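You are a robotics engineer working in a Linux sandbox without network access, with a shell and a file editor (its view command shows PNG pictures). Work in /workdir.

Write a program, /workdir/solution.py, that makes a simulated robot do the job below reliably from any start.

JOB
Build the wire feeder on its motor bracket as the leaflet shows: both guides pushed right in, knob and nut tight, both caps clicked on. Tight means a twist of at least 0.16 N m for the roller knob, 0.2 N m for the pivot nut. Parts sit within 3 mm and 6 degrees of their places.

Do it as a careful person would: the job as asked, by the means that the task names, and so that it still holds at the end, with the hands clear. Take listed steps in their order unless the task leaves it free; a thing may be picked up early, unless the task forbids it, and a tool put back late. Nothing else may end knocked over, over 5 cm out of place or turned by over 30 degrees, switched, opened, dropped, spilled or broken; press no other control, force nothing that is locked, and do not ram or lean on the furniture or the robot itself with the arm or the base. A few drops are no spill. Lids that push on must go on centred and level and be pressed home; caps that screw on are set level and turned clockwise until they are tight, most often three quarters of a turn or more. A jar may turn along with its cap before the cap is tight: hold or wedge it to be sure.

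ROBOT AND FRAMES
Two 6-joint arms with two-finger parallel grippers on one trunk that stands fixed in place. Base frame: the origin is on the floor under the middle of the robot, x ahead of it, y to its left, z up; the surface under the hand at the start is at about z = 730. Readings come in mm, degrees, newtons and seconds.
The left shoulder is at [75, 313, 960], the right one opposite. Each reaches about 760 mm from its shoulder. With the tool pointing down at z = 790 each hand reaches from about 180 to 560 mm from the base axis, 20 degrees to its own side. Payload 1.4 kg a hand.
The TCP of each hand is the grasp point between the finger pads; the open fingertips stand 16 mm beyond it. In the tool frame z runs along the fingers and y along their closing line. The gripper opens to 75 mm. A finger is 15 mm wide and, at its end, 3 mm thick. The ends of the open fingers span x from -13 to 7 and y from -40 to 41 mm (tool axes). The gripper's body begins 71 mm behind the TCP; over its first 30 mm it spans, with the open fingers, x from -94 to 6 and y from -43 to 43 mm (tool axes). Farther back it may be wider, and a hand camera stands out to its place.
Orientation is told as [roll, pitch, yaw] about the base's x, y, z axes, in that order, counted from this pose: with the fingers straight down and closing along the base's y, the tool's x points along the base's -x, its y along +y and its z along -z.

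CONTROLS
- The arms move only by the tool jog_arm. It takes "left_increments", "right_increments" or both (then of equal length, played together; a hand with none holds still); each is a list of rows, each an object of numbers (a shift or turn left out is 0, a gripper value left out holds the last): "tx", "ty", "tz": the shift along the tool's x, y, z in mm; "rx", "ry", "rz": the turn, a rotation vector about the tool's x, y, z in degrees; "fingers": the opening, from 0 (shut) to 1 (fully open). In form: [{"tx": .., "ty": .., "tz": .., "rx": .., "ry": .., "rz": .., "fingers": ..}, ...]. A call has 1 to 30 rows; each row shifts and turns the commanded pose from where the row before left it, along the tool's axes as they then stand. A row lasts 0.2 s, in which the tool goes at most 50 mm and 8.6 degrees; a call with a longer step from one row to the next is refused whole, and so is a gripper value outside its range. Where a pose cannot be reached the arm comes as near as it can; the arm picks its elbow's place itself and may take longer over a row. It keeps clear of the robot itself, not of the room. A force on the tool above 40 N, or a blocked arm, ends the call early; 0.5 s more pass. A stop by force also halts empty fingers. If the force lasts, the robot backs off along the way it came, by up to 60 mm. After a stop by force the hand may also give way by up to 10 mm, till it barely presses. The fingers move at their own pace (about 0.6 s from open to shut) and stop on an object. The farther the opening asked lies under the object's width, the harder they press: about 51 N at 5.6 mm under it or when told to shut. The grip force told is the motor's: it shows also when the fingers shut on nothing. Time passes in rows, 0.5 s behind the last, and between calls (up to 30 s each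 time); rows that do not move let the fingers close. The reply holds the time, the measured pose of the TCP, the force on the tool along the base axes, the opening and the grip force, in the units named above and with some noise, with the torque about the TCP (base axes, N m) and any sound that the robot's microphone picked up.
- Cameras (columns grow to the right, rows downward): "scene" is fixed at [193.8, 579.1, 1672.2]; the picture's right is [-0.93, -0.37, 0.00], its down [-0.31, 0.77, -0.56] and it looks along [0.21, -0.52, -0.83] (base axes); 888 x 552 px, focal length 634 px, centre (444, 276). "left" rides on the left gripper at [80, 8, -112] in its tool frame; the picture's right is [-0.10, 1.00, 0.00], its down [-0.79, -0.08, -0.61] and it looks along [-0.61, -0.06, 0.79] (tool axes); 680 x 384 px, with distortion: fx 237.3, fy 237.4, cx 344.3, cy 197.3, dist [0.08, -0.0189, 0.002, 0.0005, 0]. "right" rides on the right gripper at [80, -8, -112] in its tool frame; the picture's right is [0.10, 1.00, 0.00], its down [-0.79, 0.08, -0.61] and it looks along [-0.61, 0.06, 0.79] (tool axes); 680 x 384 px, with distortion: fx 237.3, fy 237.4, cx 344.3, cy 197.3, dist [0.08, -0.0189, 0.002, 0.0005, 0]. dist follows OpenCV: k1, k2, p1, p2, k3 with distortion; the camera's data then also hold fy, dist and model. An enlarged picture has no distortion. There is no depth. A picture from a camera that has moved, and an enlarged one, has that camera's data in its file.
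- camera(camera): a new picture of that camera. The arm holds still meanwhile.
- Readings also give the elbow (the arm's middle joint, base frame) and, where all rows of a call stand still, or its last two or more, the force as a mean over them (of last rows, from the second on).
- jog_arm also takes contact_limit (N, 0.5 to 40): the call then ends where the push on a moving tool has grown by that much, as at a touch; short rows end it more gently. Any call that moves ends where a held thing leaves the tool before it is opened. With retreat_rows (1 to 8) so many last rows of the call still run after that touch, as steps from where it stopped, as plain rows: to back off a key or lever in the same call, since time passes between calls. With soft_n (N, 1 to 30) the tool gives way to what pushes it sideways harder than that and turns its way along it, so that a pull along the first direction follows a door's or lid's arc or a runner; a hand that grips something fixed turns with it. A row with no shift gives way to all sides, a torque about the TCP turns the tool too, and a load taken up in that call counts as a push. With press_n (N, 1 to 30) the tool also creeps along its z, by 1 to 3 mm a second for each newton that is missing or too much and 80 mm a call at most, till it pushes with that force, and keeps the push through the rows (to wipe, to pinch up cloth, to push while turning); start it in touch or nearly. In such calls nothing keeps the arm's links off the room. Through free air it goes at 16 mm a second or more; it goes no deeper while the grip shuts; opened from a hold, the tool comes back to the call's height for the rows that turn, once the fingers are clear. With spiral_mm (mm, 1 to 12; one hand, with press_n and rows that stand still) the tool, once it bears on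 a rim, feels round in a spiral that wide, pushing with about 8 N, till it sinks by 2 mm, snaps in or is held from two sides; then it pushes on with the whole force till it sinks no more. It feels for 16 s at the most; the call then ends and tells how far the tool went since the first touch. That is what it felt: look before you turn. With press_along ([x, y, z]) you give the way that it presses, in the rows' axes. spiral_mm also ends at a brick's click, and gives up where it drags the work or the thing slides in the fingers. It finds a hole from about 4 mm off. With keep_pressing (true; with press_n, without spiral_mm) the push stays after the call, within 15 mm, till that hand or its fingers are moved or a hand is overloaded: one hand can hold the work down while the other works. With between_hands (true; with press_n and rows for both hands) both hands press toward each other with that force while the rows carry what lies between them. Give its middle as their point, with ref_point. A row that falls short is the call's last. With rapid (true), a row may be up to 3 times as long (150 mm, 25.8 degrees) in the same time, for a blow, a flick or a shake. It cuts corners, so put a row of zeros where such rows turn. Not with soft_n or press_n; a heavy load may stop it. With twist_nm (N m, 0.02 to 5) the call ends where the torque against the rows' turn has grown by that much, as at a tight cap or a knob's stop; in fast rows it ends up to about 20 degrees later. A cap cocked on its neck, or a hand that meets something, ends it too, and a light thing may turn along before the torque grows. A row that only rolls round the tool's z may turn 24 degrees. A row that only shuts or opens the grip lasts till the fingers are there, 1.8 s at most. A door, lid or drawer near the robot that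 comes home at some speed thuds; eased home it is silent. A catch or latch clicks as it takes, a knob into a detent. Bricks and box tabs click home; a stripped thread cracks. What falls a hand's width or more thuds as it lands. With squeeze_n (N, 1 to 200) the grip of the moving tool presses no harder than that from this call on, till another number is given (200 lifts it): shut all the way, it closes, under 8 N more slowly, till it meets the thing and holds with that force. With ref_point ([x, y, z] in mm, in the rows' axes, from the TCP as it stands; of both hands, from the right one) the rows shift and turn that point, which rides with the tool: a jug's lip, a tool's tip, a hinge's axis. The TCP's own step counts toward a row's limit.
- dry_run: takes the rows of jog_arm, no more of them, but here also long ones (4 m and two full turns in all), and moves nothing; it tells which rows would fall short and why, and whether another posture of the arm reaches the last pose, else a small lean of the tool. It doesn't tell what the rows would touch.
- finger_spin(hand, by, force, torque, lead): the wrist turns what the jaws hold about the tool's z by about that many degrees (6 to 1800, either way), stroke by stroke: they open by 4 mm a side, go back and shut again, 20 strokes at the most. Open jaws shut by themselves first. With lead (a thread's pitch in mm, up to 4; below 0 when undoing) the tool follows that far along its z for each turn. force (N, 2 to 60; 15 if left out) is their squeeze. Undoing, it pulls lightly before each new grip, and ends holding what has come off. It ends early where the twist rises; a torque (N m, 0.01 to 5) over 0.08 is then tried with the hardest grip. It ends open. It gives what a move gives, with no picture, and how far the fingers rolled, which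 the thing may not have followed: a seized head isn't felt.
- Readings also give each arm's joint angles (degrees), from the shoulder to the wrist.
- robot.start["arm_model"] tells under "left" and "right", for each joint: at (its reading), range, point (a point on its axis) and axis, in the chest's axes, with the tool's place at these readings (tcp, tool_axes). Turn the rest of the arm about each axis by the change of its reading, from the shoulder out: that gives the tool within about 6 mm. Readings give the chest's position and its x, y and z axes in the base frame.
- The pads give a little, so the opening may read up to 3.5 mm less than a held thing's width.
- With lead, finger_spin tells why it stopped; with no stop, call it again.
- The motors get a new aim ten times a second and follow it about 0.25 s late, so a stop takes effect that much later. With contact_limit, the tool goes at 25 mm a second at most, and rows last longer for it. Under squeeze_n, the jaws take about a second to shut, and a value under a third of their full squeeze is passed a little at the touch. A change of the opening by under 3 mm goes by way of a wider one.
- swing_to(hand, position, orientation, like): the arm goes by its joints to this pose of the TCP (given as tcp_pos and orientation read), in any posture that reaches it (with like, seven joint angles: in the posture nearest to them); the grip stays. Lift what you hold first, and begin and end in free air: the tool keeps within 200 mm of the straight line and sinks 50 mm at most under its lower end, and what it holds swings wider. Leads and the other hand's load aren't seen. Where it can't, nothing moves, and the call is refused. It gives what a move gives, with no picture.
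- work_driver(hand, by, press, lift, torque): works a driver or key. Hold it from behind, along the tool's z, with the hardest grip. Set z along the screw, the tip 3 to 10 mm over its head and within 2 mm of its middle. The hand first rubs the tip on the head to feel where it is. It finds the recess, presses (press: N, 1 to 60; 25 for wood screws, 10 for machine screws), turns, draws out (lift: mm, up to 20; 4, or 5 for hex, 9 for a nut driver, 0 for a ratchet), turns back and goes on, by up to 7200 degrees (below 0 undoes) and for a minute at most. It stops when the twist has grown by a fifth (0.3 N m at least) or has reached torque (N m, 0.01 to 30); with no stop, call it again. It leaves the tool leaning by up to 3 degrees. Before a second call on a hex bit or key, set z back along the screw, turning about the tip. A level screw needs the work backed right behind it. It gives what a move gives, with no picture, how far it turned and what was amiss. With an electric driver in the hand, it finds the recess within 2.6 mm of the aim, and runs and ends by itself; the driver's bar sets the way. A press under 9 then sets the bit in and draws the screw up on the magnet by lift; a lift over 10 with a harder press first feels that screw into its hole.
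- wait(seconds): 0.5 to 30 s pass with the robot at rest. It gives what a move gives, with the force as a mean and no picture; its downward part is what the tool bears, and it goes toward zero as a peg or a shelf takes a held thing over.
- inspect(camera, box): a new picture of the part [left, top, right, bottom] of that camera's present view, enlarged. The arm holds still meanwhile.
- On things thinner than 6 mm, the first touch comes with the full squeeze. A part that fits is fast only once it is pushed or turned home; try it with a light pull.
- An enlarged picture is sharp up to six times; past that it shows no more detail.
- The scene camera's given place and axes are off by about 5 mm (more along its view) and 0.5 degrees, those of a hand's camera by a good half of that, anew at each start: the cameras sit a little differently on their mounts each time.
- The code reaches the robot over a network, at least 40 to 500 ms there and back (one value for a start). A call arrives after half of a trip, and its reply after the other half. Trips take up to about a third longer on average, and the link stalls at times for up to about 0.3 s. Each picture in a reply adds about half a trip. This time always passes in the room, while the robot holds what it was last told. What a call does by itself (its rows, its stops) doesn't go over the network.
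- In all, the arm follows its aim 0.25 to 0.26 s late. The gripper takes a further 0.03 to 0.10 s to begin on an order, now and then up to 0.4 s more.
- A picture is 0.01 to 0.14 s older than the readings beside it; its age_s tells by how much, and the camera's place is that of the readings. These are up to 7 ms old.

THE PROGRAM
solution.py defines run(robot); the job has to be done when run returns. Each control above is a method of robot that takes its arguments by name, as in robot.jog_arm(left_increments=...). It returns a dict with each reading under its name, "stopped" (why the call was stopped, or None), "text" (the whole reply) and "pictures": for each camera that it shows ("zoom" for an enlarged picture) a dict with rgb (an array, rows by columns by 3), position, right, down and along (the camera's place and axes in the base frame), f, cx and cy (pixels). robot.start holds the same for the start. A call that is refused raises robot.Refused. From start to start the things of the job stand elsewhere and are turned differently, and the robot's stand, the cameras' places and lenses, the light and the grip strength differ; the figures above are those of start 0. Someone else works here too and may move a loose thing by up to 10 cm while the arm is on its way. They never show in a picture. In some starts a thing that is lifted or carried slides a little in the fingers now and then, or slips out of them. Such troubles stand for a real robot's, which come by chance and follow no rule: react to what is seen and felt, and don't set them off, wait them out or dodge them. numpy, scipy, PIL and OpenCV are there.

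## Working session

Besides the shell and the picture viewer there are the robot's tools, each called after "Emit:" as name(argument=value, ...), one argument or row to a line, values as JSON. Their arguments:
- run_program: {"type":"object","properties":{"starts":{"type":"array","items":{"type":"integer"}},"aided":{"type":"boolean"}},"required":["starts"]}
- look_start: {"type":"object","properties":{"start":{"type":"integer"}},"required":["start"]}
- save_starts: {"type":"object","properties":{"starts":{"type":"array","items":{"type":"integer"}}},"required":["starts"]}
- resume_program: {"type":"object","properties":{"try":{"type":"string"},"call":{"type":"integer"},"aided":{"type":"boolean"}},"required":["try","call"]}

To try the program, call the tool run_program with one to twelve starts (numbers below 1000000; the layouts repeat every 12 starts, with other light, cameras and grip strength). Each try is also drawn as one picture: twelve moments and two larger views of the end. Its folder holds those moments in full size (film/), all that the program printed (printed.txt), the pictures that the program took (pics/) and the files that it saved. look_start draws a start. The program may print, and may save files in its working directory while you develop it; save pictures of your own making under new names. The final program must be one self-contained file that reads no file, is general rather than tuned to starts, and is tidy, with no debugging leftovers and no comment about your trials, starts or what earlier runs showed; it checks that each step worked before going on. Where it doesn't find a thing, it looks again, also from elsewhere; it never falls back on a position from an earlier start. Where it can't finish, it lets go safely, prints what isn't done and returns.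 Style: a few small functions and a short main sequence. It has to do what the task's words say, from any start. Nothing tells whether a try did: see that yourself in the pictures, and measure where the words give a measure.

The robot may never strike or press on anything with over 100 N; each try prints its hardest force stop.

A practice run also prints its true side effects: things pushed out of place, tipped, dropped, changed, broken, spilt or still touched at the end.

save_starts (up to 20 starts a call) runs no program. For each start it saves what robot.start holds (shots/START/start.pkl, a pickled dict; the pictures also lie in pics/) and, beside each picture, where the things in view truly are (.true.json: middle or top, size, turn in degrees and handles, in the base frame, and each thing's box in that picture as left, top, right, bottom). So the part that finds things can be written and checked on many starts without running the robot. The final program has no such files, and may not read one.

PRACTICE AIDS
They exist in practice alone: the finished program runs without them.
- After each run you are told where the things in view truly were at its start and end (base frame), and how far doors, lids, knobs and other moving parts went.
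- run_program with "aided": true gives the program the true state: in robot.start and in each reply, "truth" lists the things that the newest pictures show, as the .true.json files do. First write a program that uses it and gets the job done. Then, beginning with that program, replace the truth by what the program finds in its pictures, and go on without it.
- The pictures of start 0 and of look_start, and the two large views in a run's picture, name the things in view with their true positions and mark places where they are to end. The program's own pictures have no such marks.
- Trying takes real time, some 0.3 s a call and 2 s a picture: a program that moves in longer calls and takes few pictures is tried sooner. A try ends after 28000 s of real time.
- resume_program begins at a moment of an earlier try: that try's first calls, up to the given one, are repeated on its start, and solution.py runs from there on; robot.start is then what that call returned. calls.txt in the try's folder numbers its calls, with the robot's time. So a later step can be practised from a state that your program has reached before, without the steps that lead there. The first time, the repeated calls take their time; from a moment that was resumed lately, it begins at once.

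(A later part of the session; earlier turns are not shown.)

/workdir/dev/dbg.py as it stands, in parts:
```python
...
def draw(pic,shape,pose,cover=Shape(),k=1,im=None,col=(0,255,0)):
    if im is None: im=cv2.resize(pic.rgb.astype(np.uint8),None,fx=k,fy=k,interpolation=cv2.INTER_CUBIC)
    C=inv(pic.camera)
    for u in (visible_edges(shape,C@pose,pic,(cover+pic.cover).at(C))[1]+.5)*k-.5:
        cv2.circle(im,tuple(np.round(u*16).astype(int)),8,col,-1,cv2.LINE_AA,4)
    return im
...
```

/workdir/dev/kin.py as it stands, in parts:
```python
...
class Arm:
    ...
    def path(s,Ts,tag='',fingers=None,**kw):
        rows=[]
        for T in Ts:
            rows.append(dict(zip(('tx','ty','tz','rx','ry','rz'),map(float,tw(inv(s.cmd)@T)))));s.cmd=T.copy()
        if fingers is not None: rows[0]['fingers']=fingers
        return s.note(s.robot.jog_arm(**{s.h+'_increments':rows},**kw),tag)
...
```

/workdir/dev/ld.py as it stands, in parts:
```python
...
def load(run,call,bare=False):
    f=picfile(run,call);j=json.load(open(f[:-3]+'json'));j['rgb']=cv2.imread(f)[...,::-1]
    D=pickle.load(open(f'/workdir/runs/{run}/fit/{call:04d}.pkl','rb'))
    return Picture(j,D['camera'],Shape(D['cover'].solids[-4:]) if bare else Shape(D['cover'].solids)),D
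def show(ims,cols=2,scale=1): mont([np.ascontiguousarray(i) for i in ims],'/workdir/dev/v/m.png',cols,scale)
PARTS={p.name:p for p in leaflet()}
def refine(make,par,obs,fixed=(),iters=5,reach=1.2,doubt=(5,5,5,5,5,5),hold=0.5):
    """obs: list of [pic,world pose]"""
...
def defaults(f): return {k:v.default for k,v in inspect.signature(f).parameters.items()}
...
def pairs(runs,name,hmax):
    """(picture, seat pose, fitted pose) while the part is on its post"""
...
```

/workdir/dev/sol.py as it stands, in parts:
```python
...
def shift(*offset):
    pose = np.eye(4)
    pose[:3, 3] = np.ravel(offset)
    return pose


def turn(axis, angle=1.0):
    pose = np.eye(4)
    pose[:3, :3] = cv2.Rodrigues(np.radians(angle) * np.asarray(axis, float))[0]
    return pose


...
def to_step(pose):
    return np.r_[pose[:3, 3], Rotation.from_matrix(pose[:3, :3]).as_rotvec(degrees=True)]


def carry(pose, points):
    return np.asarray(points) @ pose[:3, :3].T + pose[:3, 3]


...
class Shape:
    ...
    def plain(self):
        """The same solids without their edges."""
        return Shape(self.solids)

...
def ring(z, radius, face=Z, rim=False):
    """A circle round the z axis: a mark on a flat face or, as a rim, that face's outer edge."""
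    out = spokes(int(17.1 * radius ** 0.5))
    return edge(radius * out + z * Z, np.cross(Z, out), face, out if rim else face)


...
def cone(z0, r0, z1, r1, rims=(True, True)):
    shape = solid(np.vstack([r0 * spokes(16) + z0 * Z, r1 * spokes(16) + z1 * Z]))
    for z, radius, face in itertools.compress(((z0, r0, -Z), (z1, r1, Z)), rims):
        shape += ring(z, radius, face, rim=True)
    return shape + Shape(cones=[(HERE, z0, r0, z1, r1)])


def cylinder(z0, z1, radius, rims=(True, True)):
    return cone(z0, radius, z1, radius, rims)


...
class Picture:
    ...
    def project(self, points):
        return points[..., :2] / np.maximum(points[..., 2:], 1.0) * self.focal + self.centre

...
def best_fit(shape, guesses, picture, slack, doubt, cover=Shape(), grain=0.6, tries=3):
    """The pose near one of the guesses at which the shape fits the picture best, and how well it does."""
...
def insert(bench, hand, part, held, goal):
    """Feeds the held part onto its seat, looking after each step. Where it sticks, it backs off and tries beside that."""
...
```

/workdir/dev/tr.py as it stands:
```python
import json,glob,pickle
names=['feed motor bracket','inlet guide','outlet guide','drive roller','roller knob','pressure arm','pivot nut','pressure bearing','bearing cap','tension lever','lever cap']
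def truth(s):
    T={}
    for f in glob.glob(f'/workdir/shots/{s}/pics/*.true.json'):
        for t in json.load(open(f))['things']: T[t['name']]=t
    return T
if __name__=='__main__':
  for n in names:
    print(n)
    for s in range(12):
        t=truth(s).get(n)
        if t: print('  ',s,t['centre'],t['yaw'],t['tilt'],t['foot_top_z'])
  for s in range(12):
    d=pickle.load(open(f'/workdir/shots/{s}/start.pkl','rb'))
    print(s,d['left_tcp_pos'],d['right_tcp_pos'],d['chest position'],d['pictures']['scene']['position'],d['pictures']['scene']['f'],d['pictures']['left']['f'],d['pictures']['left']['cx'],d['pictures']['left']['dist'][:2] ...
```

```bash
cd /workdir && cat dev/ld.py dev/mont.py; ls runs/029_start6/fit | tail -8; python3 dev/mont.py 3 0.8 runs/029_start3/fit/0150.jpg runs/029_start3/fit/0159.jpg runs/029_start3/fit/0163.jpg runs/029_start3/fit/0166.jpg runs/029_start6/fit/0318.jpg runs/029_start6/fit/0319.jpg
```

```text
from dbg import *
from mont import mont
sol.log=lambda *a:print(*[f'{x:.2f}' if isinstance(x,(float,np.floating)) else x for x in a])
def picfile(run,call):
    d=f'/workdir/runs/{run}'
    calls=[int(l.split()[0]) for l in open(d+'/calls.txt') if 'inspect' in l]
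    fs=sorted(glob.glob(d+'/pics/*zoom.png'),key=lambda f:int(f.split('/')[-1].split('_')[0]))
    return fs[calls.index(call)-len(calls)]
def load(run,call,bare=False):
    f=picfile(run,call);j=json.load(open(f[:-3]+'json'));j['rgb']=cv2.imread(f)[...,::-1]
    D=pickle.load(open(f'/workdir/runs/{run}/fit/{call:04d}.pkl','rb'))
    return Picture(j,D['camera'],Shape(D['cover'].solids[-4:]) if bare else Shape(D['cover'].solids)),D
def show(ims,cols=2,scale=1): mont([np.ascontiguousarray(i) for i in ims],'/workdir/dev/v/m.png',cols,scale)
PARTS={p.name:p for p in leaflet()}
def refine(make,par,obs,fixed=(),iters=5,reach=1.2,doubt=(5,5,5,5,5,5),hold=0.5):
    """obs: list of [pic,world pose]"""
    keys=[k for k in par if k not in fixed]
    for it in range(iters):
        sp=reach*(0.3**(it/max(1,iters-1)))
        S=make(**par);SS=[make(**{**par,k:par[k]+1e-4}) for k in keys]
        H=np.eye(len(keys))*hold;g=np.zeros(len(keys));res=[];keep=[]
        for o in obs:
            pic=o[0];C=inv(pic.camera);pose=C@o[1];eye=inv(pose)[:3,3];P,Tn=S.outline(eye);D=[]
            for s in SS:
                Q=s.outline(eye)[0];D.append((Q-P)/1e-4 if Q.shape==P.shape else P*0)
            D=np.array(D);D[:,np.abs(D).max((0,2))>5]=0
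            f=~S.hides(P,eye)&~pic.cover.at(C).hides(carry(pose,P),np.zeros(3))&pic.shows(pic.project(carry(pose,P)))
            if f.sum()<10: continue
            px=pic.project(carry(pose,P[f]));al=unit(pic.project(carry(pose,P[f]+.1*Tn[f]))-px)
            e=EdgeSearch(pic,(P[f],px,al[:,::-1]*[1,-1]),pose,sp*2);gaps,w,J=e.match(pose,sp*.6)
            J=np.c_[J,np.einsum('ni,kni->nk',J[:,:3],D[:,f])]
            A=(J.T*w)@J;A[:6,:6]+=np.diag(.05/np.square(o[2] if len(o)>2 else doubt));b=(J.T*w)@gaps;res.append((np.sqrt((w*gaps**2).sum()/w.sum()),np.minimum(2*w,1).mean()))
            Ai=inv(A[:6,:6]);H+=A[6:,6:]-A[6:,:6]@Ai@A[:6,6:];g+=b[6:]-A[6:,:6]@Ai@b[:6];keep.append((o,Ai,A[:6,6:],b[:6]))
        d=np.linalg.solve(H,g)
        for o,Ai,C,b in keep: o[1]=o[1]@from_step(Ai@(b-C@d))
        for k,v in zip(keys,d): par[k]+=v
    print('rms,q',np.mean(res,0),' '.join(f'{k}={v:.2f}' for k,v in par.items()))
    return par
import re,inspect
def lines(run): return [(int(m[1]),m[2]) for l in open(f'/workdir/runs/{run}/o.txt') if (m:=re.match(r'\[(\d+)\] (.*)',l))]
def defaults(f): return {k:v.default for k,v in inspect.signature(f).parameters.items()}
BR=bracket_shape()
def pairs(runs,name,hmax):
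    """(picture, seat pose, fitted pose) while the part is on its post"""
    out=[]
    for r in runs:
        cur=b=None
        for c,l in lines(r):
            if l.startswith('CHECKPOINT'): cur=[k for k in PARTS if k in l][0]
            if l.startswith('bracket'): b=c
            if cur and name in cur and (l.startswith('seated') or l.startswith('off ') and float(l.split(']')[1].split()[0])<hmax):
                try: p,D=load(r,b);p2,D2=load(r,b+1)
                except Exception: continue
                T,q=best_fit(BR,[D['T']],p,2,(3,)*6)
                out.append((p2,T@PARTS[cur].seat,D2['T'],r,b+1,l.startswith('seated')))
    return out
import sys
from PIL import Image, ImageDraw
def mont(fs,out,cols=2,scale=1.0,label=True):
    ims=[Image.open(f).convert('RGB') if isinstance(f,str) else Image.fromarray(f) for f in fs]
    ims=[i.resize((int(i.width*scale),int(i.height*scale)),Image.LANCZOS) for i in ims]
    w=max(i.width for i in ims);h=max(i.height for i in ims)
    W=Image.new('RGB',(w*min(cols,len(ims)),h*((len(ims)+cols-1)//cols)))
    for k,i in enumerate(ims):
        if label and isinstance(fs[k],str): ImageDraw.Draw(i).text((3,3),fs[k].split('/')[-1],fill=(255,255,0))
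        W.paste(i,((k%cols)*w,(k//cols)*h))
    W.save(out)
if __name__=='__main__':
    mont(sys.argv[3:],'/workdir/dev/v/m.png',int(sys.argv[1]),float(sys.argv[2]))
0315.jpg
0315.pkl
0316.jpg
0316.pkl
0318.jpg
0318.pkl
0319.jpg
0319.pkl
```

View /workdir/dev/v/m.png

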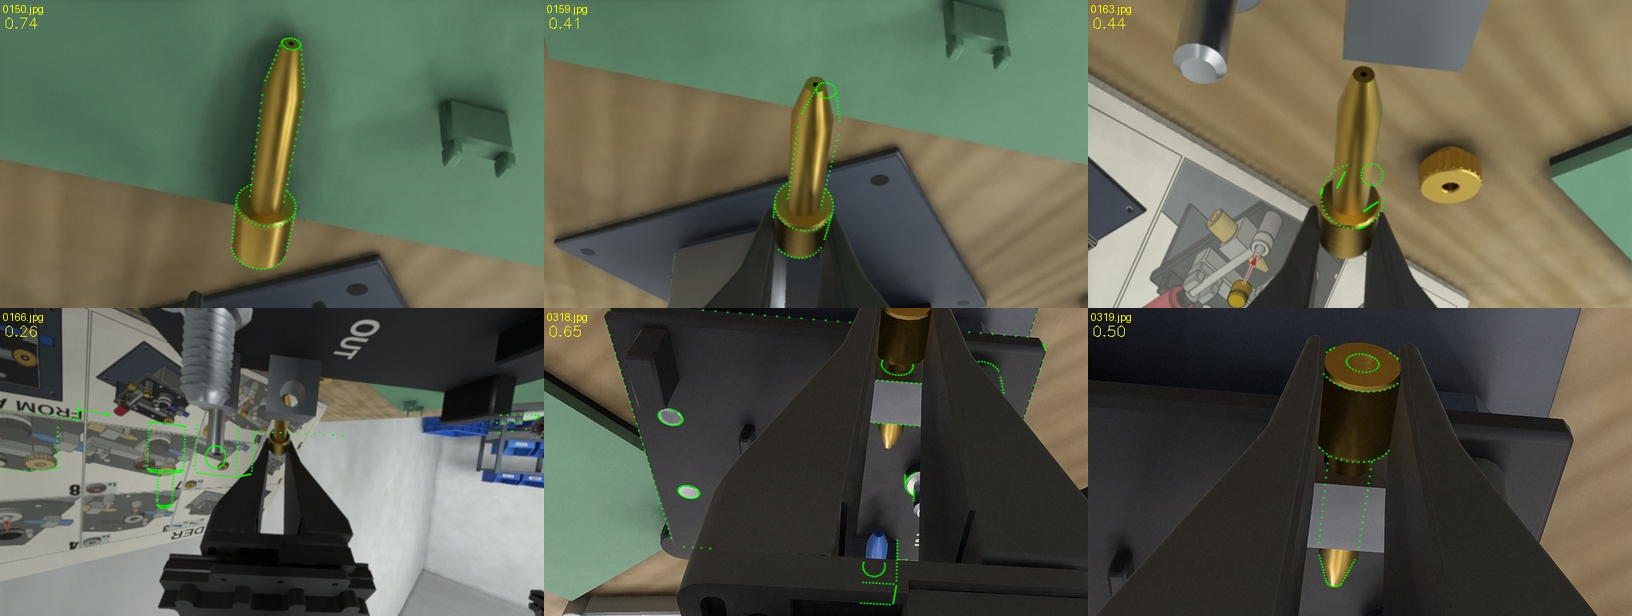

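```bash
cd /workdir && cat dev/e3.py; dev/lg runs/029_start1 | grep -v 'tighten\|stroke' | tail -42 | cut -c1-150; grep -A60 'CHECKPOINT tension' runs/029_start9/o.txt | grep 'closed\|near' 
```

```text
from ld import *
R=('025_start1','025_start9')
for n,h in (('drive',8),('knob',7),('nut',7)):
    for p,S,T,*w in pairs(R,n,h)[::2]:
        T=inv(S)@T;print(n,w,T[:3,3],T[:2,2]*57,unit((inv(S)@p.camera)[:3,3]))
[851] plan tension lever 7.95 direct 7.95 here 3.63 1 spin 330 tilt 0.00 5
[854] loose tension lever [ 284.63 -433.03  734.08] [ 0.37 -0.02  0.93] moved [-4.51 -4.07  6.18] 0.53
[854] plan tension lever 10.93 direct 10.93 here 2.87 1 spin 285 tilt -15.00 3
[857] loose tension lever [ 286.41 -430.41  724.66] [ 0.25 -0.08  0.97] moved [ 1.78  2.62 -9.42] 0.47
[857] plan tension lever 24.78 direct inf here 2.23 1 spin 225 tilt -7.50 5
[860] loose tension lever [ 283.53 -431.56  730.99] [ 0.31 -0.04  0.95] moved [-2.88 -1.15  6.33] 0.52
[860] plan tension lever 11.13 direct 11.13 here 1.59 1 spin 285 tilt -15.00 3
[863] loose tension lever [ 287.66 -429.7   725.57] [ 0.26 -0.07  0.96] moved [ 4.13  1.85 -5.43] 0.49
[863] plan tension lever 25.21 direct inf here 1.73 1 spin 225 tilt -7.50 5
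[863] TROUBLE the tension lever looks different from every side
[863] CHECKPOINT tension lever t 1358.00 cpu 114.13
[863] plan tension lever 25.21 direct inf here 2.98 1 spin 225 tilt -7.50 5
[866] loose tension lever [ 283.06 -432.29  731.19] [ 0.32 -0.04  0.94] moved [-4.6  -2.59  5.62] 0.53
[866] plan tension lever 11.25 direct 11.25 here 1.60 1 spin 285 tilt -15.00 3
[869] loose tension lever [ 287.34 -429.46  726.13] [ 0.26 -0.06  0.96] moved [ 4.28  2.83 -5.06] 0.47
[869] plan tension lever 25.23 direct inf here 1.73 1 spin 225 tilt -7.50 5
[872] loose tension lever [ 283.5  -431.67  731.48] [ 0.33 -0.04  0.94] moved [-3.85 -2.2   5.36] 0.55
[872] plan tension lever 10.93 direct 10.93 here 1.65 1 spin 285 tilt -15.00 3
[875] loose tension lever [ 287.25 -429.76  725.92] [ 0.26 -0.07  0.96] moved [ 3.76  1.91 -5.56] 0.48
[875] plan tension lever 25.17 direct inf here 1.79 1 spin 225 tilt -7.50 5
[875] TROUBLE the tension lever looks different from every side
[875] CHECKPOINT tension lever t 1394.90 cpu 127.10
[875] plan tension lever 25.17 direct inf here 2.99 1 spin 225 tilt -7.50 5
[878] loose tension lever [ 283.67 -431.82  731.51] [ 0.3  -0.04  0.95] moved [-3.58 -2.07  5.59] 0.52
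[878] plan tension lever 10.46 direct 10.46 here 1.64 1 spin 285 tilt -15.00 3
[881] loose tension lever [ 287.82 -430.11  726.29] [ 0.25 -0.06  0.97] moved [ 4.15  1.72 -5.22] 0.47
[881] plan tension lever 25.12 direct inf here 1.73 1 spin 225 tilt -7.50 5
[884] loose tension lever [ 283.2  -432.58  731.57] [ 0.33 -0.04  0.94] moved [-4.63 -2.47  5.28] 0.55
[884] plan tension lever 11.31 direct 11.31 here 1.60 1 spin 285 tilt -15.00 3
[887] loose tension lever [ 286.67 -430.64  726.2 ] [ 0.26 -0.07  0.96] moved [ 3.47  1.94 -5.37] 0.47
[887] plan tension lever 25.25 direct inf here 1.75 1 spin 225 tilt -7.50 5
[887] TROUBLE the tension lever looks different from every side
[887] CHECKPOINT tension lever t 1432.20 cpu 141.00
[887] plan tension lever 25.25 direct inf here 2.97 1 spin 225 tilt -7.50 5
[890] loose tension lever [ 283.13 -432.12  731.49] [ 0.32 -0.04  0.95] moved [-3.54 -1.48  5.28] 0.53
[890] plan tension lever 11.12 direct 11.12 here 1.64 1 spin 285 tilt -15.00 3
[893] loose tension lever [ 287.43 -429.28  726.01] [ 0.26 -0.07  0.96] moved [ 4.3   2.84 -5.48] 0.48
[893] plan tension lever 25.22 direct inf here 1.73 1 spin 225 tilt -7.50 5
[896] loose tension lever [ 283.35 -432.31  731.44] [ 0.31 -0.05  0.95] moved [-4.08 -3.04  5.43] 0.56
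[896] plan tension lever 23.11 direct inf here 1.52 1 spin 225 tilt -7.50 5
[903] stopover [ 278.69 -205.73  730.35] [-0.02 -0.07  1.  ] 19.93 19.15
[908] END t 1485.30 cpu 153.41
[833] near [0.53 0.74 0.27] 0.51
[839] closed 0.00 39.30
[845] near [ 0.03  0.07 -0.82] 0.45
[851] closed 0.00 41.90
[857] near [-0.51  1.12 -0.55] 0.47
[863] closed 0.00 42.40
[869] near [ 0.89 -1.51 -0.34] 0.51
[875] closed 13.80 55.00
```

```bash
cd /workdir && ls runs/029_start9/fit | sed -n '/087/,/095/p' | grep jpg | tr '\n' ' '; python3 dev/mont.py 3 0.9 runs/029_start1/fit/0890.jpg runs/029_start1/fit/0893.jpg runs/029_start9/fit/0833.jpg runs/029_start9/fit/0869.jpg runs/029_start9/fit/0877.jpg runs/029_start9/fit/0946.jpg
```

```text
0087.jpg 0088.jpg 0090.jpg 0091.jpg 0093.jpg 0094.jpg 0096.jpg 0097.jpg 0099.jpg 0100.jpg 0102.jpg 0103.jpg 0105.jpg 0106.jpg 0108.jpg 0109.jpg 0111.jpg 0112.jpg 0114.jpg 0115.jpg 0117.jpg 0118.jpg 0120.jpg 0121.jpg 0123.jpg 0124.jpg 0126.jpg 0127.jpg 0129.jpg 0130.jpg 0132.jpg 0133.jpg 0137.jpg 0138.jpg 0143.jpg 0145.jpg 0153.jpg 0155.jpg 0156.jpg 0158.jpg 0159.jpg 0161.jpg 0162.jpg 0164.jpg 0165.jpg 0167.jpg 0168.jpg 0170.jpg 0171.jpg 0173.jpg 0174.jpg 0176.jpg 0177.jpg 0179.jpg 0180.jpg 0182.jpg 0183.jpg 0185.jpg 0186.jpg 0188.jpg 0189.jpg 0191.jpg 0192.jpg 0194.jpg 0195.jpg 0197.jpg 0198.jpg 0200.jpg 0201.jpg 0202.jpg 0206.jpg 0207.jpg 0211.jpg 0213.jpg 0218.jpg 0220.jpg 0221.jpg 0223.jpg 0224.jpg 0226.jpg 0227.jpg 0229.jpg 0230.jpg 0232.jpg 0233.jpg 0235.jpg 0236.jpg 0238.jpg 0239.jpg 0241.jpg 0242.jpg 0246.jpg 0247.jpg 0251.jpg 0253.jpg 0259.jpg 0261.jpg 0262.jpg 0264.jpg 0265.jpg 0267.jpg 0268.jpg 0270.jpg 0271.jpg 0273.jpg 0274.jpg 0282.jpg 0283.jpg 0293.jpg 0294.jpg 0304.jpg 0305.jpg 0316.jpg 0317.jpg 0326.jpg 0327.jpg 0336.jpg 0337.jpg 0347.jpg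 0348.jpg 0357.jpg 0358.jpg 0367.jpg 0368.jpg 0378.jpg 0379.jpg 0387.jpg 0388.jpg 0389.jpg 0392.jpg 0394.jpg 0402.jpg 0404.jpg 0405.jpg 0407.jpg 0408.jpg 0410.jpg 0411.jpg 0413.jpg 0414.jpg 0416.jpg 0417.jpg 0419.jpg 0420.jpg 0422.jpg 0423.jpg 0425.jpg 0426.jpg 0428.jpg 0429.jpg 0431.jpg 0432.jpg 0436.jpg 0437.jpg 0442.jpg 0444.jpg 0447.jpg 0452.jpg 0456.jpg 0458.jpg 0463.jpg 0465.jpg 0466.jpg 0468.jpg 0469.jpg 0471.jpg 0472.jpg 0474.jpg 0475.jpg 0484.jpg 0485.jpg 0497.jpg 0498.jpg 0509.jpg 0510.jpg 0522.jpg 0523.jpg 0535.jpg 0536.jpg 0546.jpg 0547.jpg 0559.jpg 0560.jpg 0598.jpg 0599.jpg 0636.jpg 0637.jpg 0675.jpg 0676.jpg 0692.jpg 0693.jpg 0696.jpg 0698.jpg 0706.jpg 0708.jpg 0709.jpg 0711.jpg 0712.jpg 0714.jpg 0715.jpg 0717.jpg 0718.jpg 0720.jpg 0721.jpg 0723.jpg 0724.jpg 0726.jpg 0727.jpg 0728.jpg 0730.jpg 0731.jpg 0732.jpg 0734.jpg 0735.jpg 0736.jpg 0738.jpg 0739.jpg 0741.jpg 0742.jpg 0744.jpg 0745.jpg 0749.jpg 0750.jpg 0753.jpg 0755.jpg 0760.jpg 0762.jpg 0763.jpg 0765.jpg 0766.jpg 0768.jpg 0769.jpg 0771.jpg 0772.jpg 0774.jpg 0775.jpg 0777.jpg 0778.jpg 0780.jpg 0781.jpg 0783.jpg 0784.jpg 0786.jpg 0787.jpg 0789.jpg 0790.jpg 0792.jpg 0793.jpg 0795.jpg 0796.jpg 0798.jpg 0799.jpg 0801.jpg 0802.jpg 0804.jpg 0805.jpg 0807.jpg 0808.jpg 0810.jpg 0811.jpg 0813.jpg 0814.jpg 0816.jpg 0817.jpg 0819.jpg 0820.jpg 0822.jpg 0823.jpg 0827.jpg 0828.jpg 0831.jpg 0833.jpg 0843.jpg 0845.jpg 0855.jpg 0857.jpg 0867.jpg 0869.jpg 0877.jpg 0880.jpg 0881.jpg 0883.jpg 0884.jpg 0886.jpg 0887.jpg 0889.jpg 0890.jpg 0892.jpg 0893.jpg 0895.jpg 0896.jpg 0898.jpg 0899.jpg 0901.jpg 0902.jpg 0904.jpg 0905.jpg 0907.jpg 0908.jpg 0910.jpg 0911.jpg 0913.jpg 0914.jpg 0916.jpg 0917.jpg 0919.jpg 0920.jpg 0922.jpg 0923.jpg 0925.jpg 0926.jpg 0928.jpg 0929.jpg 0931.jpg 0932.jpg 0934.jpg 0935.jpg 0937.jpg 0938.jpg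 0940.jpg 0941.jpg 0945.jpg 0946.jpg 0950.jpg 
```

View /workdir/dev/v/m.png

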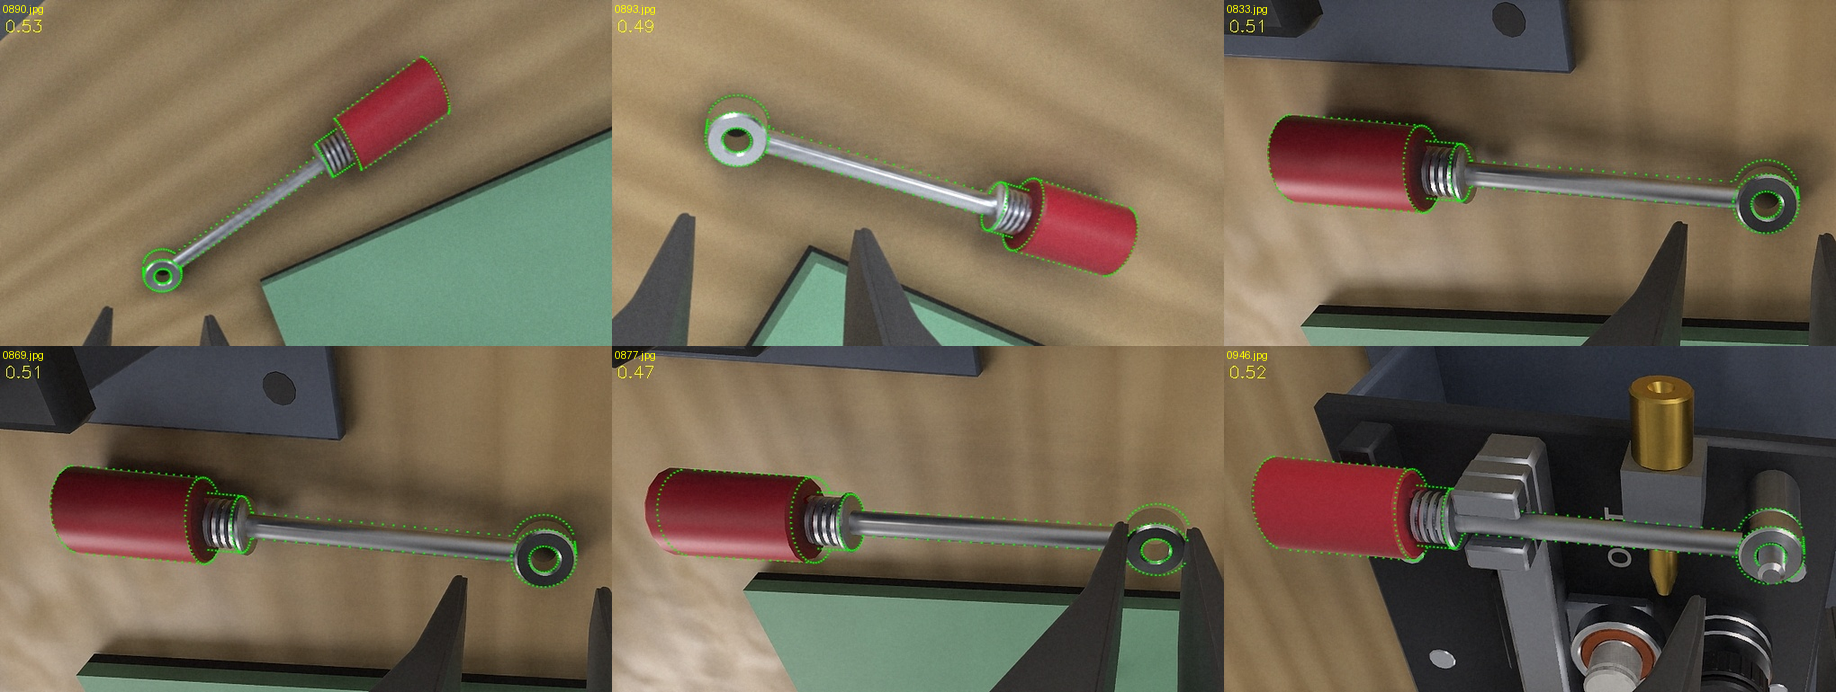

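```bash
cd /workdir/dev && cat > h0.py <<'E'
from ld import *
ims=[]
for r,c in (('029_start1',893),('029_start9',833),('029_start9',946),('029_start9',938),('029_start1',903),('029_start9',1021)):
    try:p,D=load(r,c)
    except Exception as e: print(r,c,e);continue
    T=D['T'] if c!=1021 else D['T']@PARTS['tension lever'].seat
    for x in (4,80):
        u=p.project(carry(inv(p.camera)@T,[x,0,4]));s=p.focal/carry(inv(p.camera)@T,[x,0,4])[2]*(18 if x<10 else 32)
        M=np.array([[200/s,0,200-u[0]*200/s],[0,200/s,200-u[1]*200/s]])
        ims.append(cv2.warpAffine(p.rgb.astype(np.uint8),M,(400,400),flags=cv2.INTER_CUBIC))
show(ims,4)
E
python3 h0.py; python3 - <<'E'
import sys;sys.path.insert(0,'/workdir/dev')
import tr
for k in range(12):
    T=tr.truth(k);print(k,[(n[:9],T[n]['centre'],T[n]['size']) for n in T if 'lever' in n])
E
```

```text
0 [('tension l', [601.0, -149.0, 738.0], [20.0, 118.0, 20.0]), ('lever cap', [362.0, -237.0, 746.0], [14.0, 14.0, 12.0])]
1 [('tension l', [285.0, -379.0, 738.0], [20.0, 118.0, 20.0]), ('lever cap', [369.0, -481.0, 736.0], [14.0, 14.0, 12.0]), ('lever par', [423.0, -324.0, 742.0], [170.0, 200.0, 24.0])]
2 [('tension l', [249.0, -405.0, 738.0], [20.0, 118.0, 20.0]), ('lever cap', [356.0, -337.0, 746.0], [14.0, 14.0, 12.0]), ('lever par', [359.0, -324.0, 742.0], [170.0, 200.0, 24.0])]
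3 [('tension l', [281.0, -234.0, 742.0], [20.0, 118.0, 20.0]), ('lever cap', [393.0, -374.0, 736.0], [14.0, 14.0, 12.0]), ('lever par', [410.0, -250.0, 742.0], [170.0, 200.0, 24.0])]
4 [('tension l', [284.0, -346.0, 738.0], [20.0, 118.0, 20.0]), ('lever cap', [492.0, -438.0, 746.0], [14.0, 14.0, 12.0]), ('lever par', [479.0, -387.0, 742.0], [170.0, 200.0, 24.0])]
5 [('tension l', [587.0, -197.0, 742.0], [20.0, 118.0, 20.0]), ('lever cap', [446.0, -318.0, 746.0], [14.0, 14.0, 12.0])]
6 [('tension l', [563.0, -206.0, 738.0], [20.0, 118.0, 20.0]), ('lever cap', [485.0, -461.0, 736.0], [14.0, 14.0, 12.0])]
7 [('tension l', [261.0, -154.0, 738.0], [20.0, 118.0, 20.0]), ('lever cap', [368.0, -295.0, 746.0], [14.0, 14.0, 12.0])]
8 [('tension l', [470.0, -173.0, 744.0], [20.0, 118.0, 20.0]), ('lever cap', [417.0, -267.0, 746.0], [14.0, 14.0, 12.0]), ('lever par', [414.0, -227.0, 742.0], [170.0, 200.0, 24.0])]
9 [('tension l', [455.0, -227.0, 738.0], [20.0, 118.0, 20.0]), ('lever cap', [412.0, -391.0, 746.0], [14.0, 14.0, 12.0]), ('lever par', [472.0, -360.0, 742.0], [170.0, 200.0, 24.0])]
10 [('tension l', [224.0, -131.0, 738.0], [20.0, 118.0, 20.0]), ('lever cap', [356.0, -331.0, 746.0], [14.0, 14.0, 12.0]), ('lever par', [392.0, -293.0, 742.0], [170.0, 200.0, 24.0])]
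11 [('tension l', [602.0, -294.0, 748.0], [20.0, 118.0, 20.0]), ('lever cap', [432.0, -371.0, 736.0], [14.0, 14.0, 12.0]), ('lever par', [590.0, -252.0, 742.0], [170.0, 200.0, 24.0])]
```

View /workdir/dev/v/m.png

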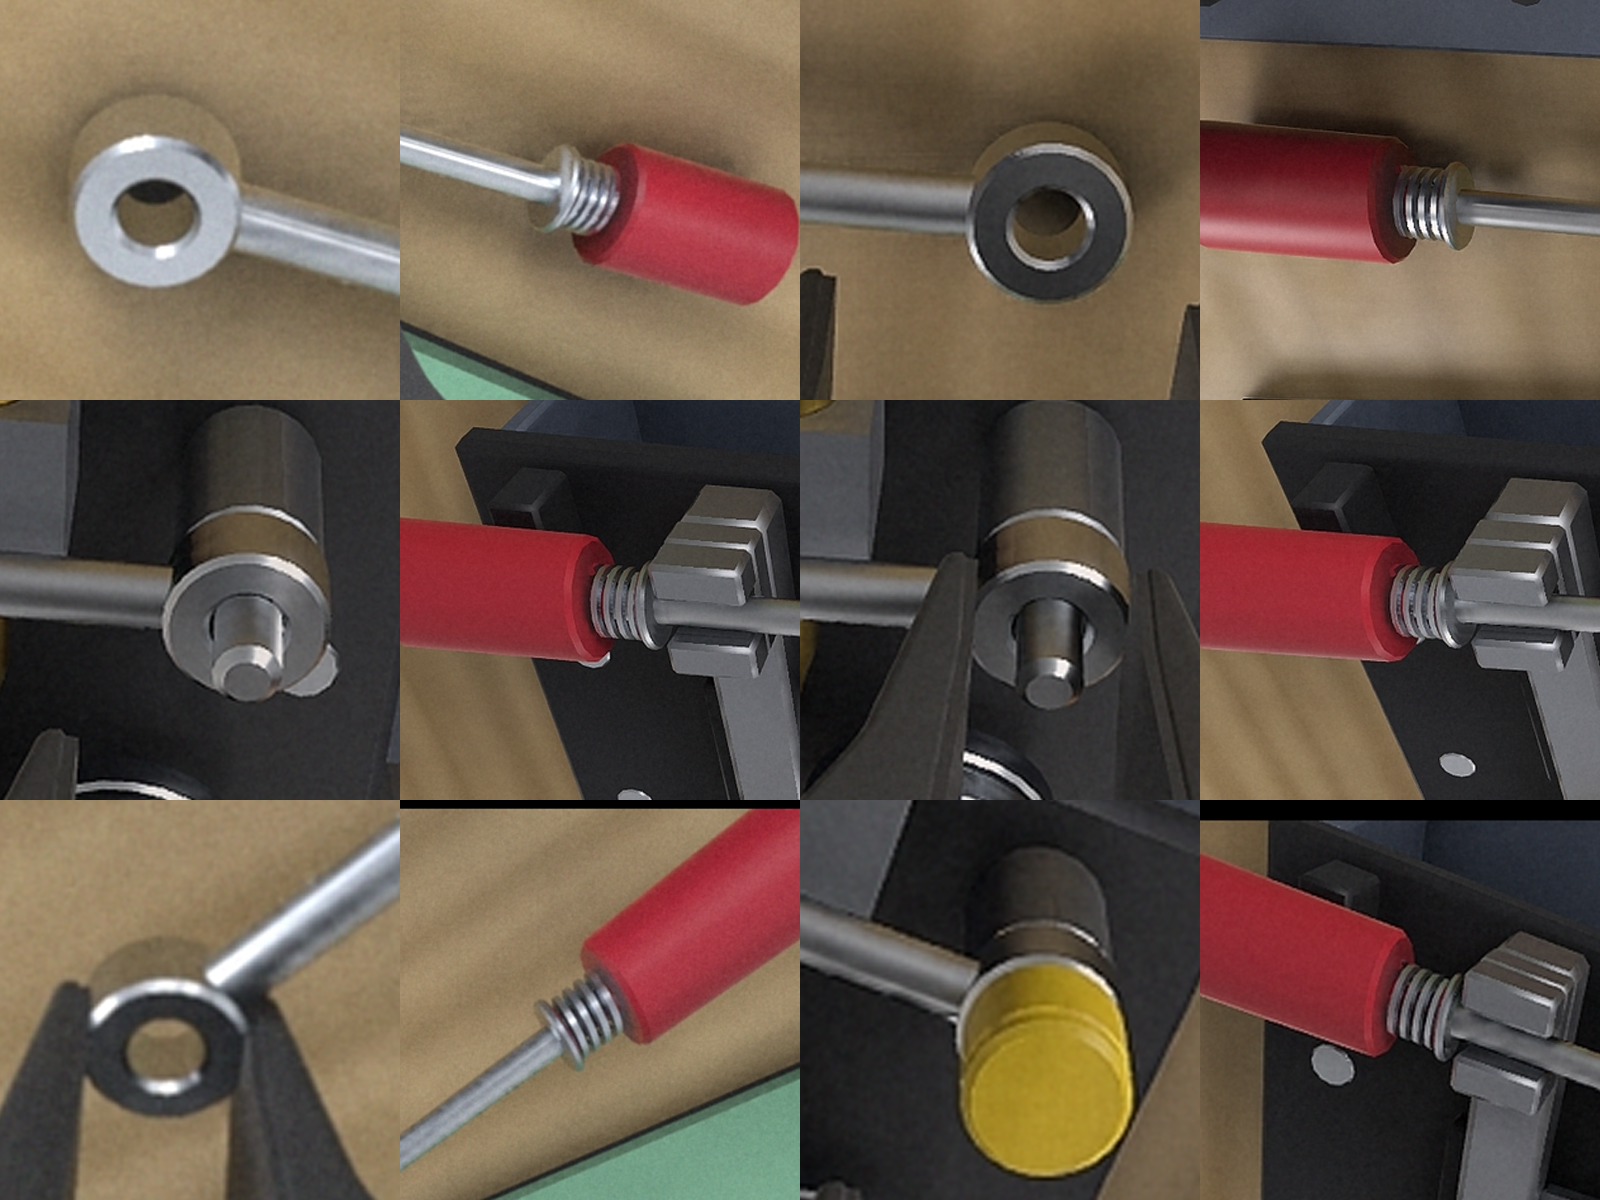

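```bash
cd /workdir/dev && cat > h1.py <<'E'
from ld import *
def lever(re=8,ze=7.2,rt=7.2,rh=3.9,rr=2.9,x1=71,rw=6.8,x2=72.3,x3=80,r3=9,x4=81,rk=9.9,x5=109,r6=9,x6=110):
    eye=cylinder(0,ze,re,NO_RIM).plain()+ring(ze,re,rim=True)+cone(ze,re,8,rt,UPPER_RIM)+ring(8,rh)
    rod=cylinder(6,x1,rr,NO_RIM)+cylinder(x1,x2,rw)+cylinder(x2,x3,5.8).plain()
    knob=cone(x3,r3,x4,rk,LOWER_RIM)+cylinder(x4,x5,rk)+cone(x5,rk,x6,r6,UPPER_RIM)
    return eye+(rod+knob).at(shift(0,0,4)@turn(Y,90))
obs=[]
for r,cs in (('029_start9',(831,833,843,845,857,869,877,881,938,946)),('029_start1',(854,857,860,863,898,903))):
    for c in cs:
        try:p,D=load(r,c)
        except Exception: print('no',c);continue
        T,q=best_fit(lever(),[D['T']@turn(Y,a)@shift(0,0,z) for a in (0,-3,3) for z in (0,-5)],p,4,(6,6,6,5,5,5));obs.append([p,T]);print(r,c,q,T[:3,3],T[:3,2])
par=refine(lever,defaults(lever),obs,fixed=('x6',),iters=6)
for p,T in obs: print(T[:3,3],T[:3,2],T[2,0]*57)
show([draw(p,lever(**par),T) for p,T in obs[1::2]],3,.9)
for p,S,T,*w in pairs(['029_start9'],'tension',5):
    T,q=best_fit(lever(**par),[T,S],p,4,(6,6,6,5,5,5));print(w,to_step(inv(S)@T),q)
E
python3 h1.py; grep -A140 '\[864\] CHECKPOINT' ../runs/029_start9/o.txt | grep '\] off' | cut -c1-100
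```

```text
029_start9 831 0.5566988147721997 [ 499.35 -239.54  729.65] [0.08 0.04 1.  ]
029_start9 833 0.5807560654934549 [ 500.01 -238.72  730.18] [0.08 0.03 1.  ]
029_start9 843 0.5484949834104773 [ 497.54 -235.62  729.77] [ 0.07 -0.02  1.  ]
029_start9 845 0.5412325276886155 [ 497.65 -235.49  729.7 ] [ 0.07 -0.    1.  ]
029_start9 857 0.48862119965428213 [ 504.37 -234.77  731.03] [0.09 0.38 0.92]
029_start9 869 0.5768753137284911 [ 503.22 -235.57  730.29] [0.08 0.04 1.  ]
029_start9 877 0.6756580060499149 [ 502.83 -233.31  763.06] [ 0.08 -0.07  0.99]
029_start9 881 0.7079948578236747 [ 334.59 -163.1   841.06] [-0.01  0.06  1.  ]
029_start9 938 0.6461845546731659 [ 334.33 -163.94  816.12] [-0.    0.04  1.  ]
029_start9 946 0.6530045240766115 [ 335.51 -164.24  816.36] [-0.    0.07  1.  ]
029_start1 854 0.556229691623274 [ 286.34 -424.82  717.4 ] [ 0.25 -0.1   0.96]
029_start1 857 0.5475259606300282 [ 286.44 -430.23  724.8 ] [ 0.28 -0.07  0.96]
029_start1 860 0.533492164185395 [ 284.03 -431.73  730.62] [ 0.32 -0.06  0.95]
029_start1 863 0.5940641263863973 [ 287.83 -429.6   725.81] [ 0.28 -0.06  0.96]
029_start1 898 0.45854294569521037 [ 284.4  -430.95  731.08] [ 0.3  -0.05  0.95]
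029_start1 903 0.4627783340234258 [ 284.54 -430.8   767.48] [ 0.28 -0.09  0.95]
rms,q [0.12 0.74] re=7.47 ze=6.94 rt=6.99 rh=3.94 rr=2.57 x1=70.86 rw=6.88 x2=72.02 x3=80.19 r3=8.99 x4=80.92 rk=9.83 x5=109.40 r6=9.09 x6=110.00
[ 499.93 -238.98  731.91] [0.07 0.11 0.99] 3.214705922536459
[ 500.42 -238.39  731.84] [0.07 0.11 0.99] 3.1916226083718837
[ 498.08 -235.36  732.03] [0.06 0.06 1.  ] 3.028652624819971
[ 498.06 -235.39  731.4 ] [0.07 0.09 0.99] 3.2735445805389625
[ 504.63 -234.64  732.35] [0.08 0.47 0.88] 3.3442724523639558
[ 503.57 -235.27  731.73] [0.07 0.12 0.99] 3.2708982331638814
[ 503.24 -232.37  764.3 ] [ 0.07 -0.07  1.  ] 4.002657580310418
[ 334.52 -162.84  841.17] [-0.01  0.01  1.  ] 0.4882111154869652
[ 334.29 -163.62  816.62] [ 0.   -0.03  1.  ] -0.07440225878911522
[ 335.33 -164.68  817.66] [0.01 0.02 1.  ] -0.4592848848501452
[ 285.95 -431.02  730.58] [ 0.24 -0.03  0.97] 2.9509497330690535
[ 286.44 -430.95  727.17] [ 0.2  -0.06  0.98] 4.795400431325479
[ 284.24 -431.68  731.89] [ 0.25 -0.04  0.97] 3.6305058106992902
[ 287.65 -430.29  727.98] [ 0.21 -0.05  0.98] 4.354928976083819
[ 284.54 -430.82  732.3 ] [ 0.24 -0.04  0.97] 3.4498704278528938
[ 284.52 -430.66  768.16] [ 0.25 -0.07  0.97] 6.274143058106008
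['029_start9', 935, False] [ 0.19 -0.97  1.98  1.46  0.28 -0.28] 0.7463070578281679
['029_start9', 938, False] [ 0.17 -0.86  1.83  1.19  0.11 -0.16] 0.7244764566877193
['029_start9', 941, False] [ 0.19 -0.91  1.82  0.66  0.   -0.15] 0.7311588711967745
['029_start9', 946, True] [ 0.12 -1.05  1.96 -1.47  0.43 -0.24] 0.7947933166072643
[881] off [ 0.38 -1.08] 26.75 [-1.43  0.24 -1.35] 0 [-0.2, -0.9, 1.6]
[884] off [0.74 2.04] 21.34 [-0.2  -0.41 -0.26] 0 [2.9, 2.2, 0.0]
[887] off [-0.64  2.16] 18.27 [ 0.03 -0.2   0.08] 0 [0.5, 1.7, 2.1]
[890] off [-1.05  1.36] 18.33 [-0.14 -0.08  0.02] 0 [-2.7, 0.2, -0.5]
[893] off [0.89 2.22] 20.13 [-0.02 -0.27 -0.05] 0 [-5.9, -1.9, -1.1]
[896] off [1.8  0.73] 19.47 [ 0.23 -0.11  0.12] 0 [1.0, 1.9, 2.1]
[899] off [ 1.48 -0.49] 19.13 [-0.17 -0.25 -0.48] 0 [3.2, 0.2, -0.2]
[902] off [-0.87 -0.36] 17.59 [-0.02  0.07  0.02] 0 [4.1, 1.7, 0.2]
[905] off [-0.86 -0.32] 17.46 [-0.06  0.03 -0.02] 1 [0.9, -0.2, 6.7]
[908] off [-0.8  -0.33] 17.47 [-0.06  0.11  0.16] 2 [-2.2, 0.5, 7.9]
[911] off [-0.73 -0.35] 17.42 [-0.09  0.11  0.07] 3 [-2.7, -0.1, 9.7]
[914] off [-0.66 -0.37] 17.36 [-0.14  0.11  0.03] 4 [-2.5, -0.5, 12.1]
[917] off [-0.3  -0.79] 20.98 [ 5.65  0.89 -0.44] 0 [-1.1, 1.8, -1.7]
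[920] off [ 3.48 -2.65] 17.54 [-5.98 -0.21 -0.09] 0 [-4.1, -3.0, -0.1]
[923] off [ 0.45 -0.07] 19.73 [-0.23  0.3   0.13] 0 [5.7, 3.0, 0.2]
[926] off [ 0.12 -2.73] 14.14 [-6.25  0.71  0.02] 0 [1.6, 1.7, 1.2]
[929] off [ 0.52 -1.86] 9.23 [-0.14 -0.11 -0.15] 0 [4.8, 3.7, 0.3]
[932] off [ 0.64 -0.35] 8.14 [ 5.91 -0.47 -0.44] 0 [-0.1, 0.4, 4.4]
[935] off [ 0.59 -1.04] 1.39 [0.36 0.21 0.01] 0 [-3.0, -3.2, 0.1]
[938] off [ 0.57 -1.01] 1.28 [-0.    0.05  0.14] 1 [0.4, -0.3, 6.5]
[941] off [ 0.66 -1.01] 1.22 [-0.28 -0.06  0.14] 2 [1.6, -0.9, 7.3]
[963] off [-1.98  3.1 ] 17.71 [ 0.09 -0.04 -0.53] 0 [0.3, 0.6, 1.1]
[966] off [-1.82  2.75] 11.82 [0.47 0.14 0.08] 0 [2.2, 1.5, -0.1]
[969] off [-0.63  0.92] 11.69 [ 0.18 -0.1   0.06] 0 [4.6, 3.9, -1.1]
[972] off [-0.34  0.61] 10.09 [ 0.23 -0.12  0.04] 0 [-1.1, 0.1, 3.8]
[975] off [0.88 0.44] 4.84 [-0.17 -0.53 -0.08] 0 [0.8, 1.4, 1.7]
[978] off [0.85 0.5 ] 3.99 [-0.08 -0.55 -0.03] 1 [1.3, 0.0, 5.2]
```

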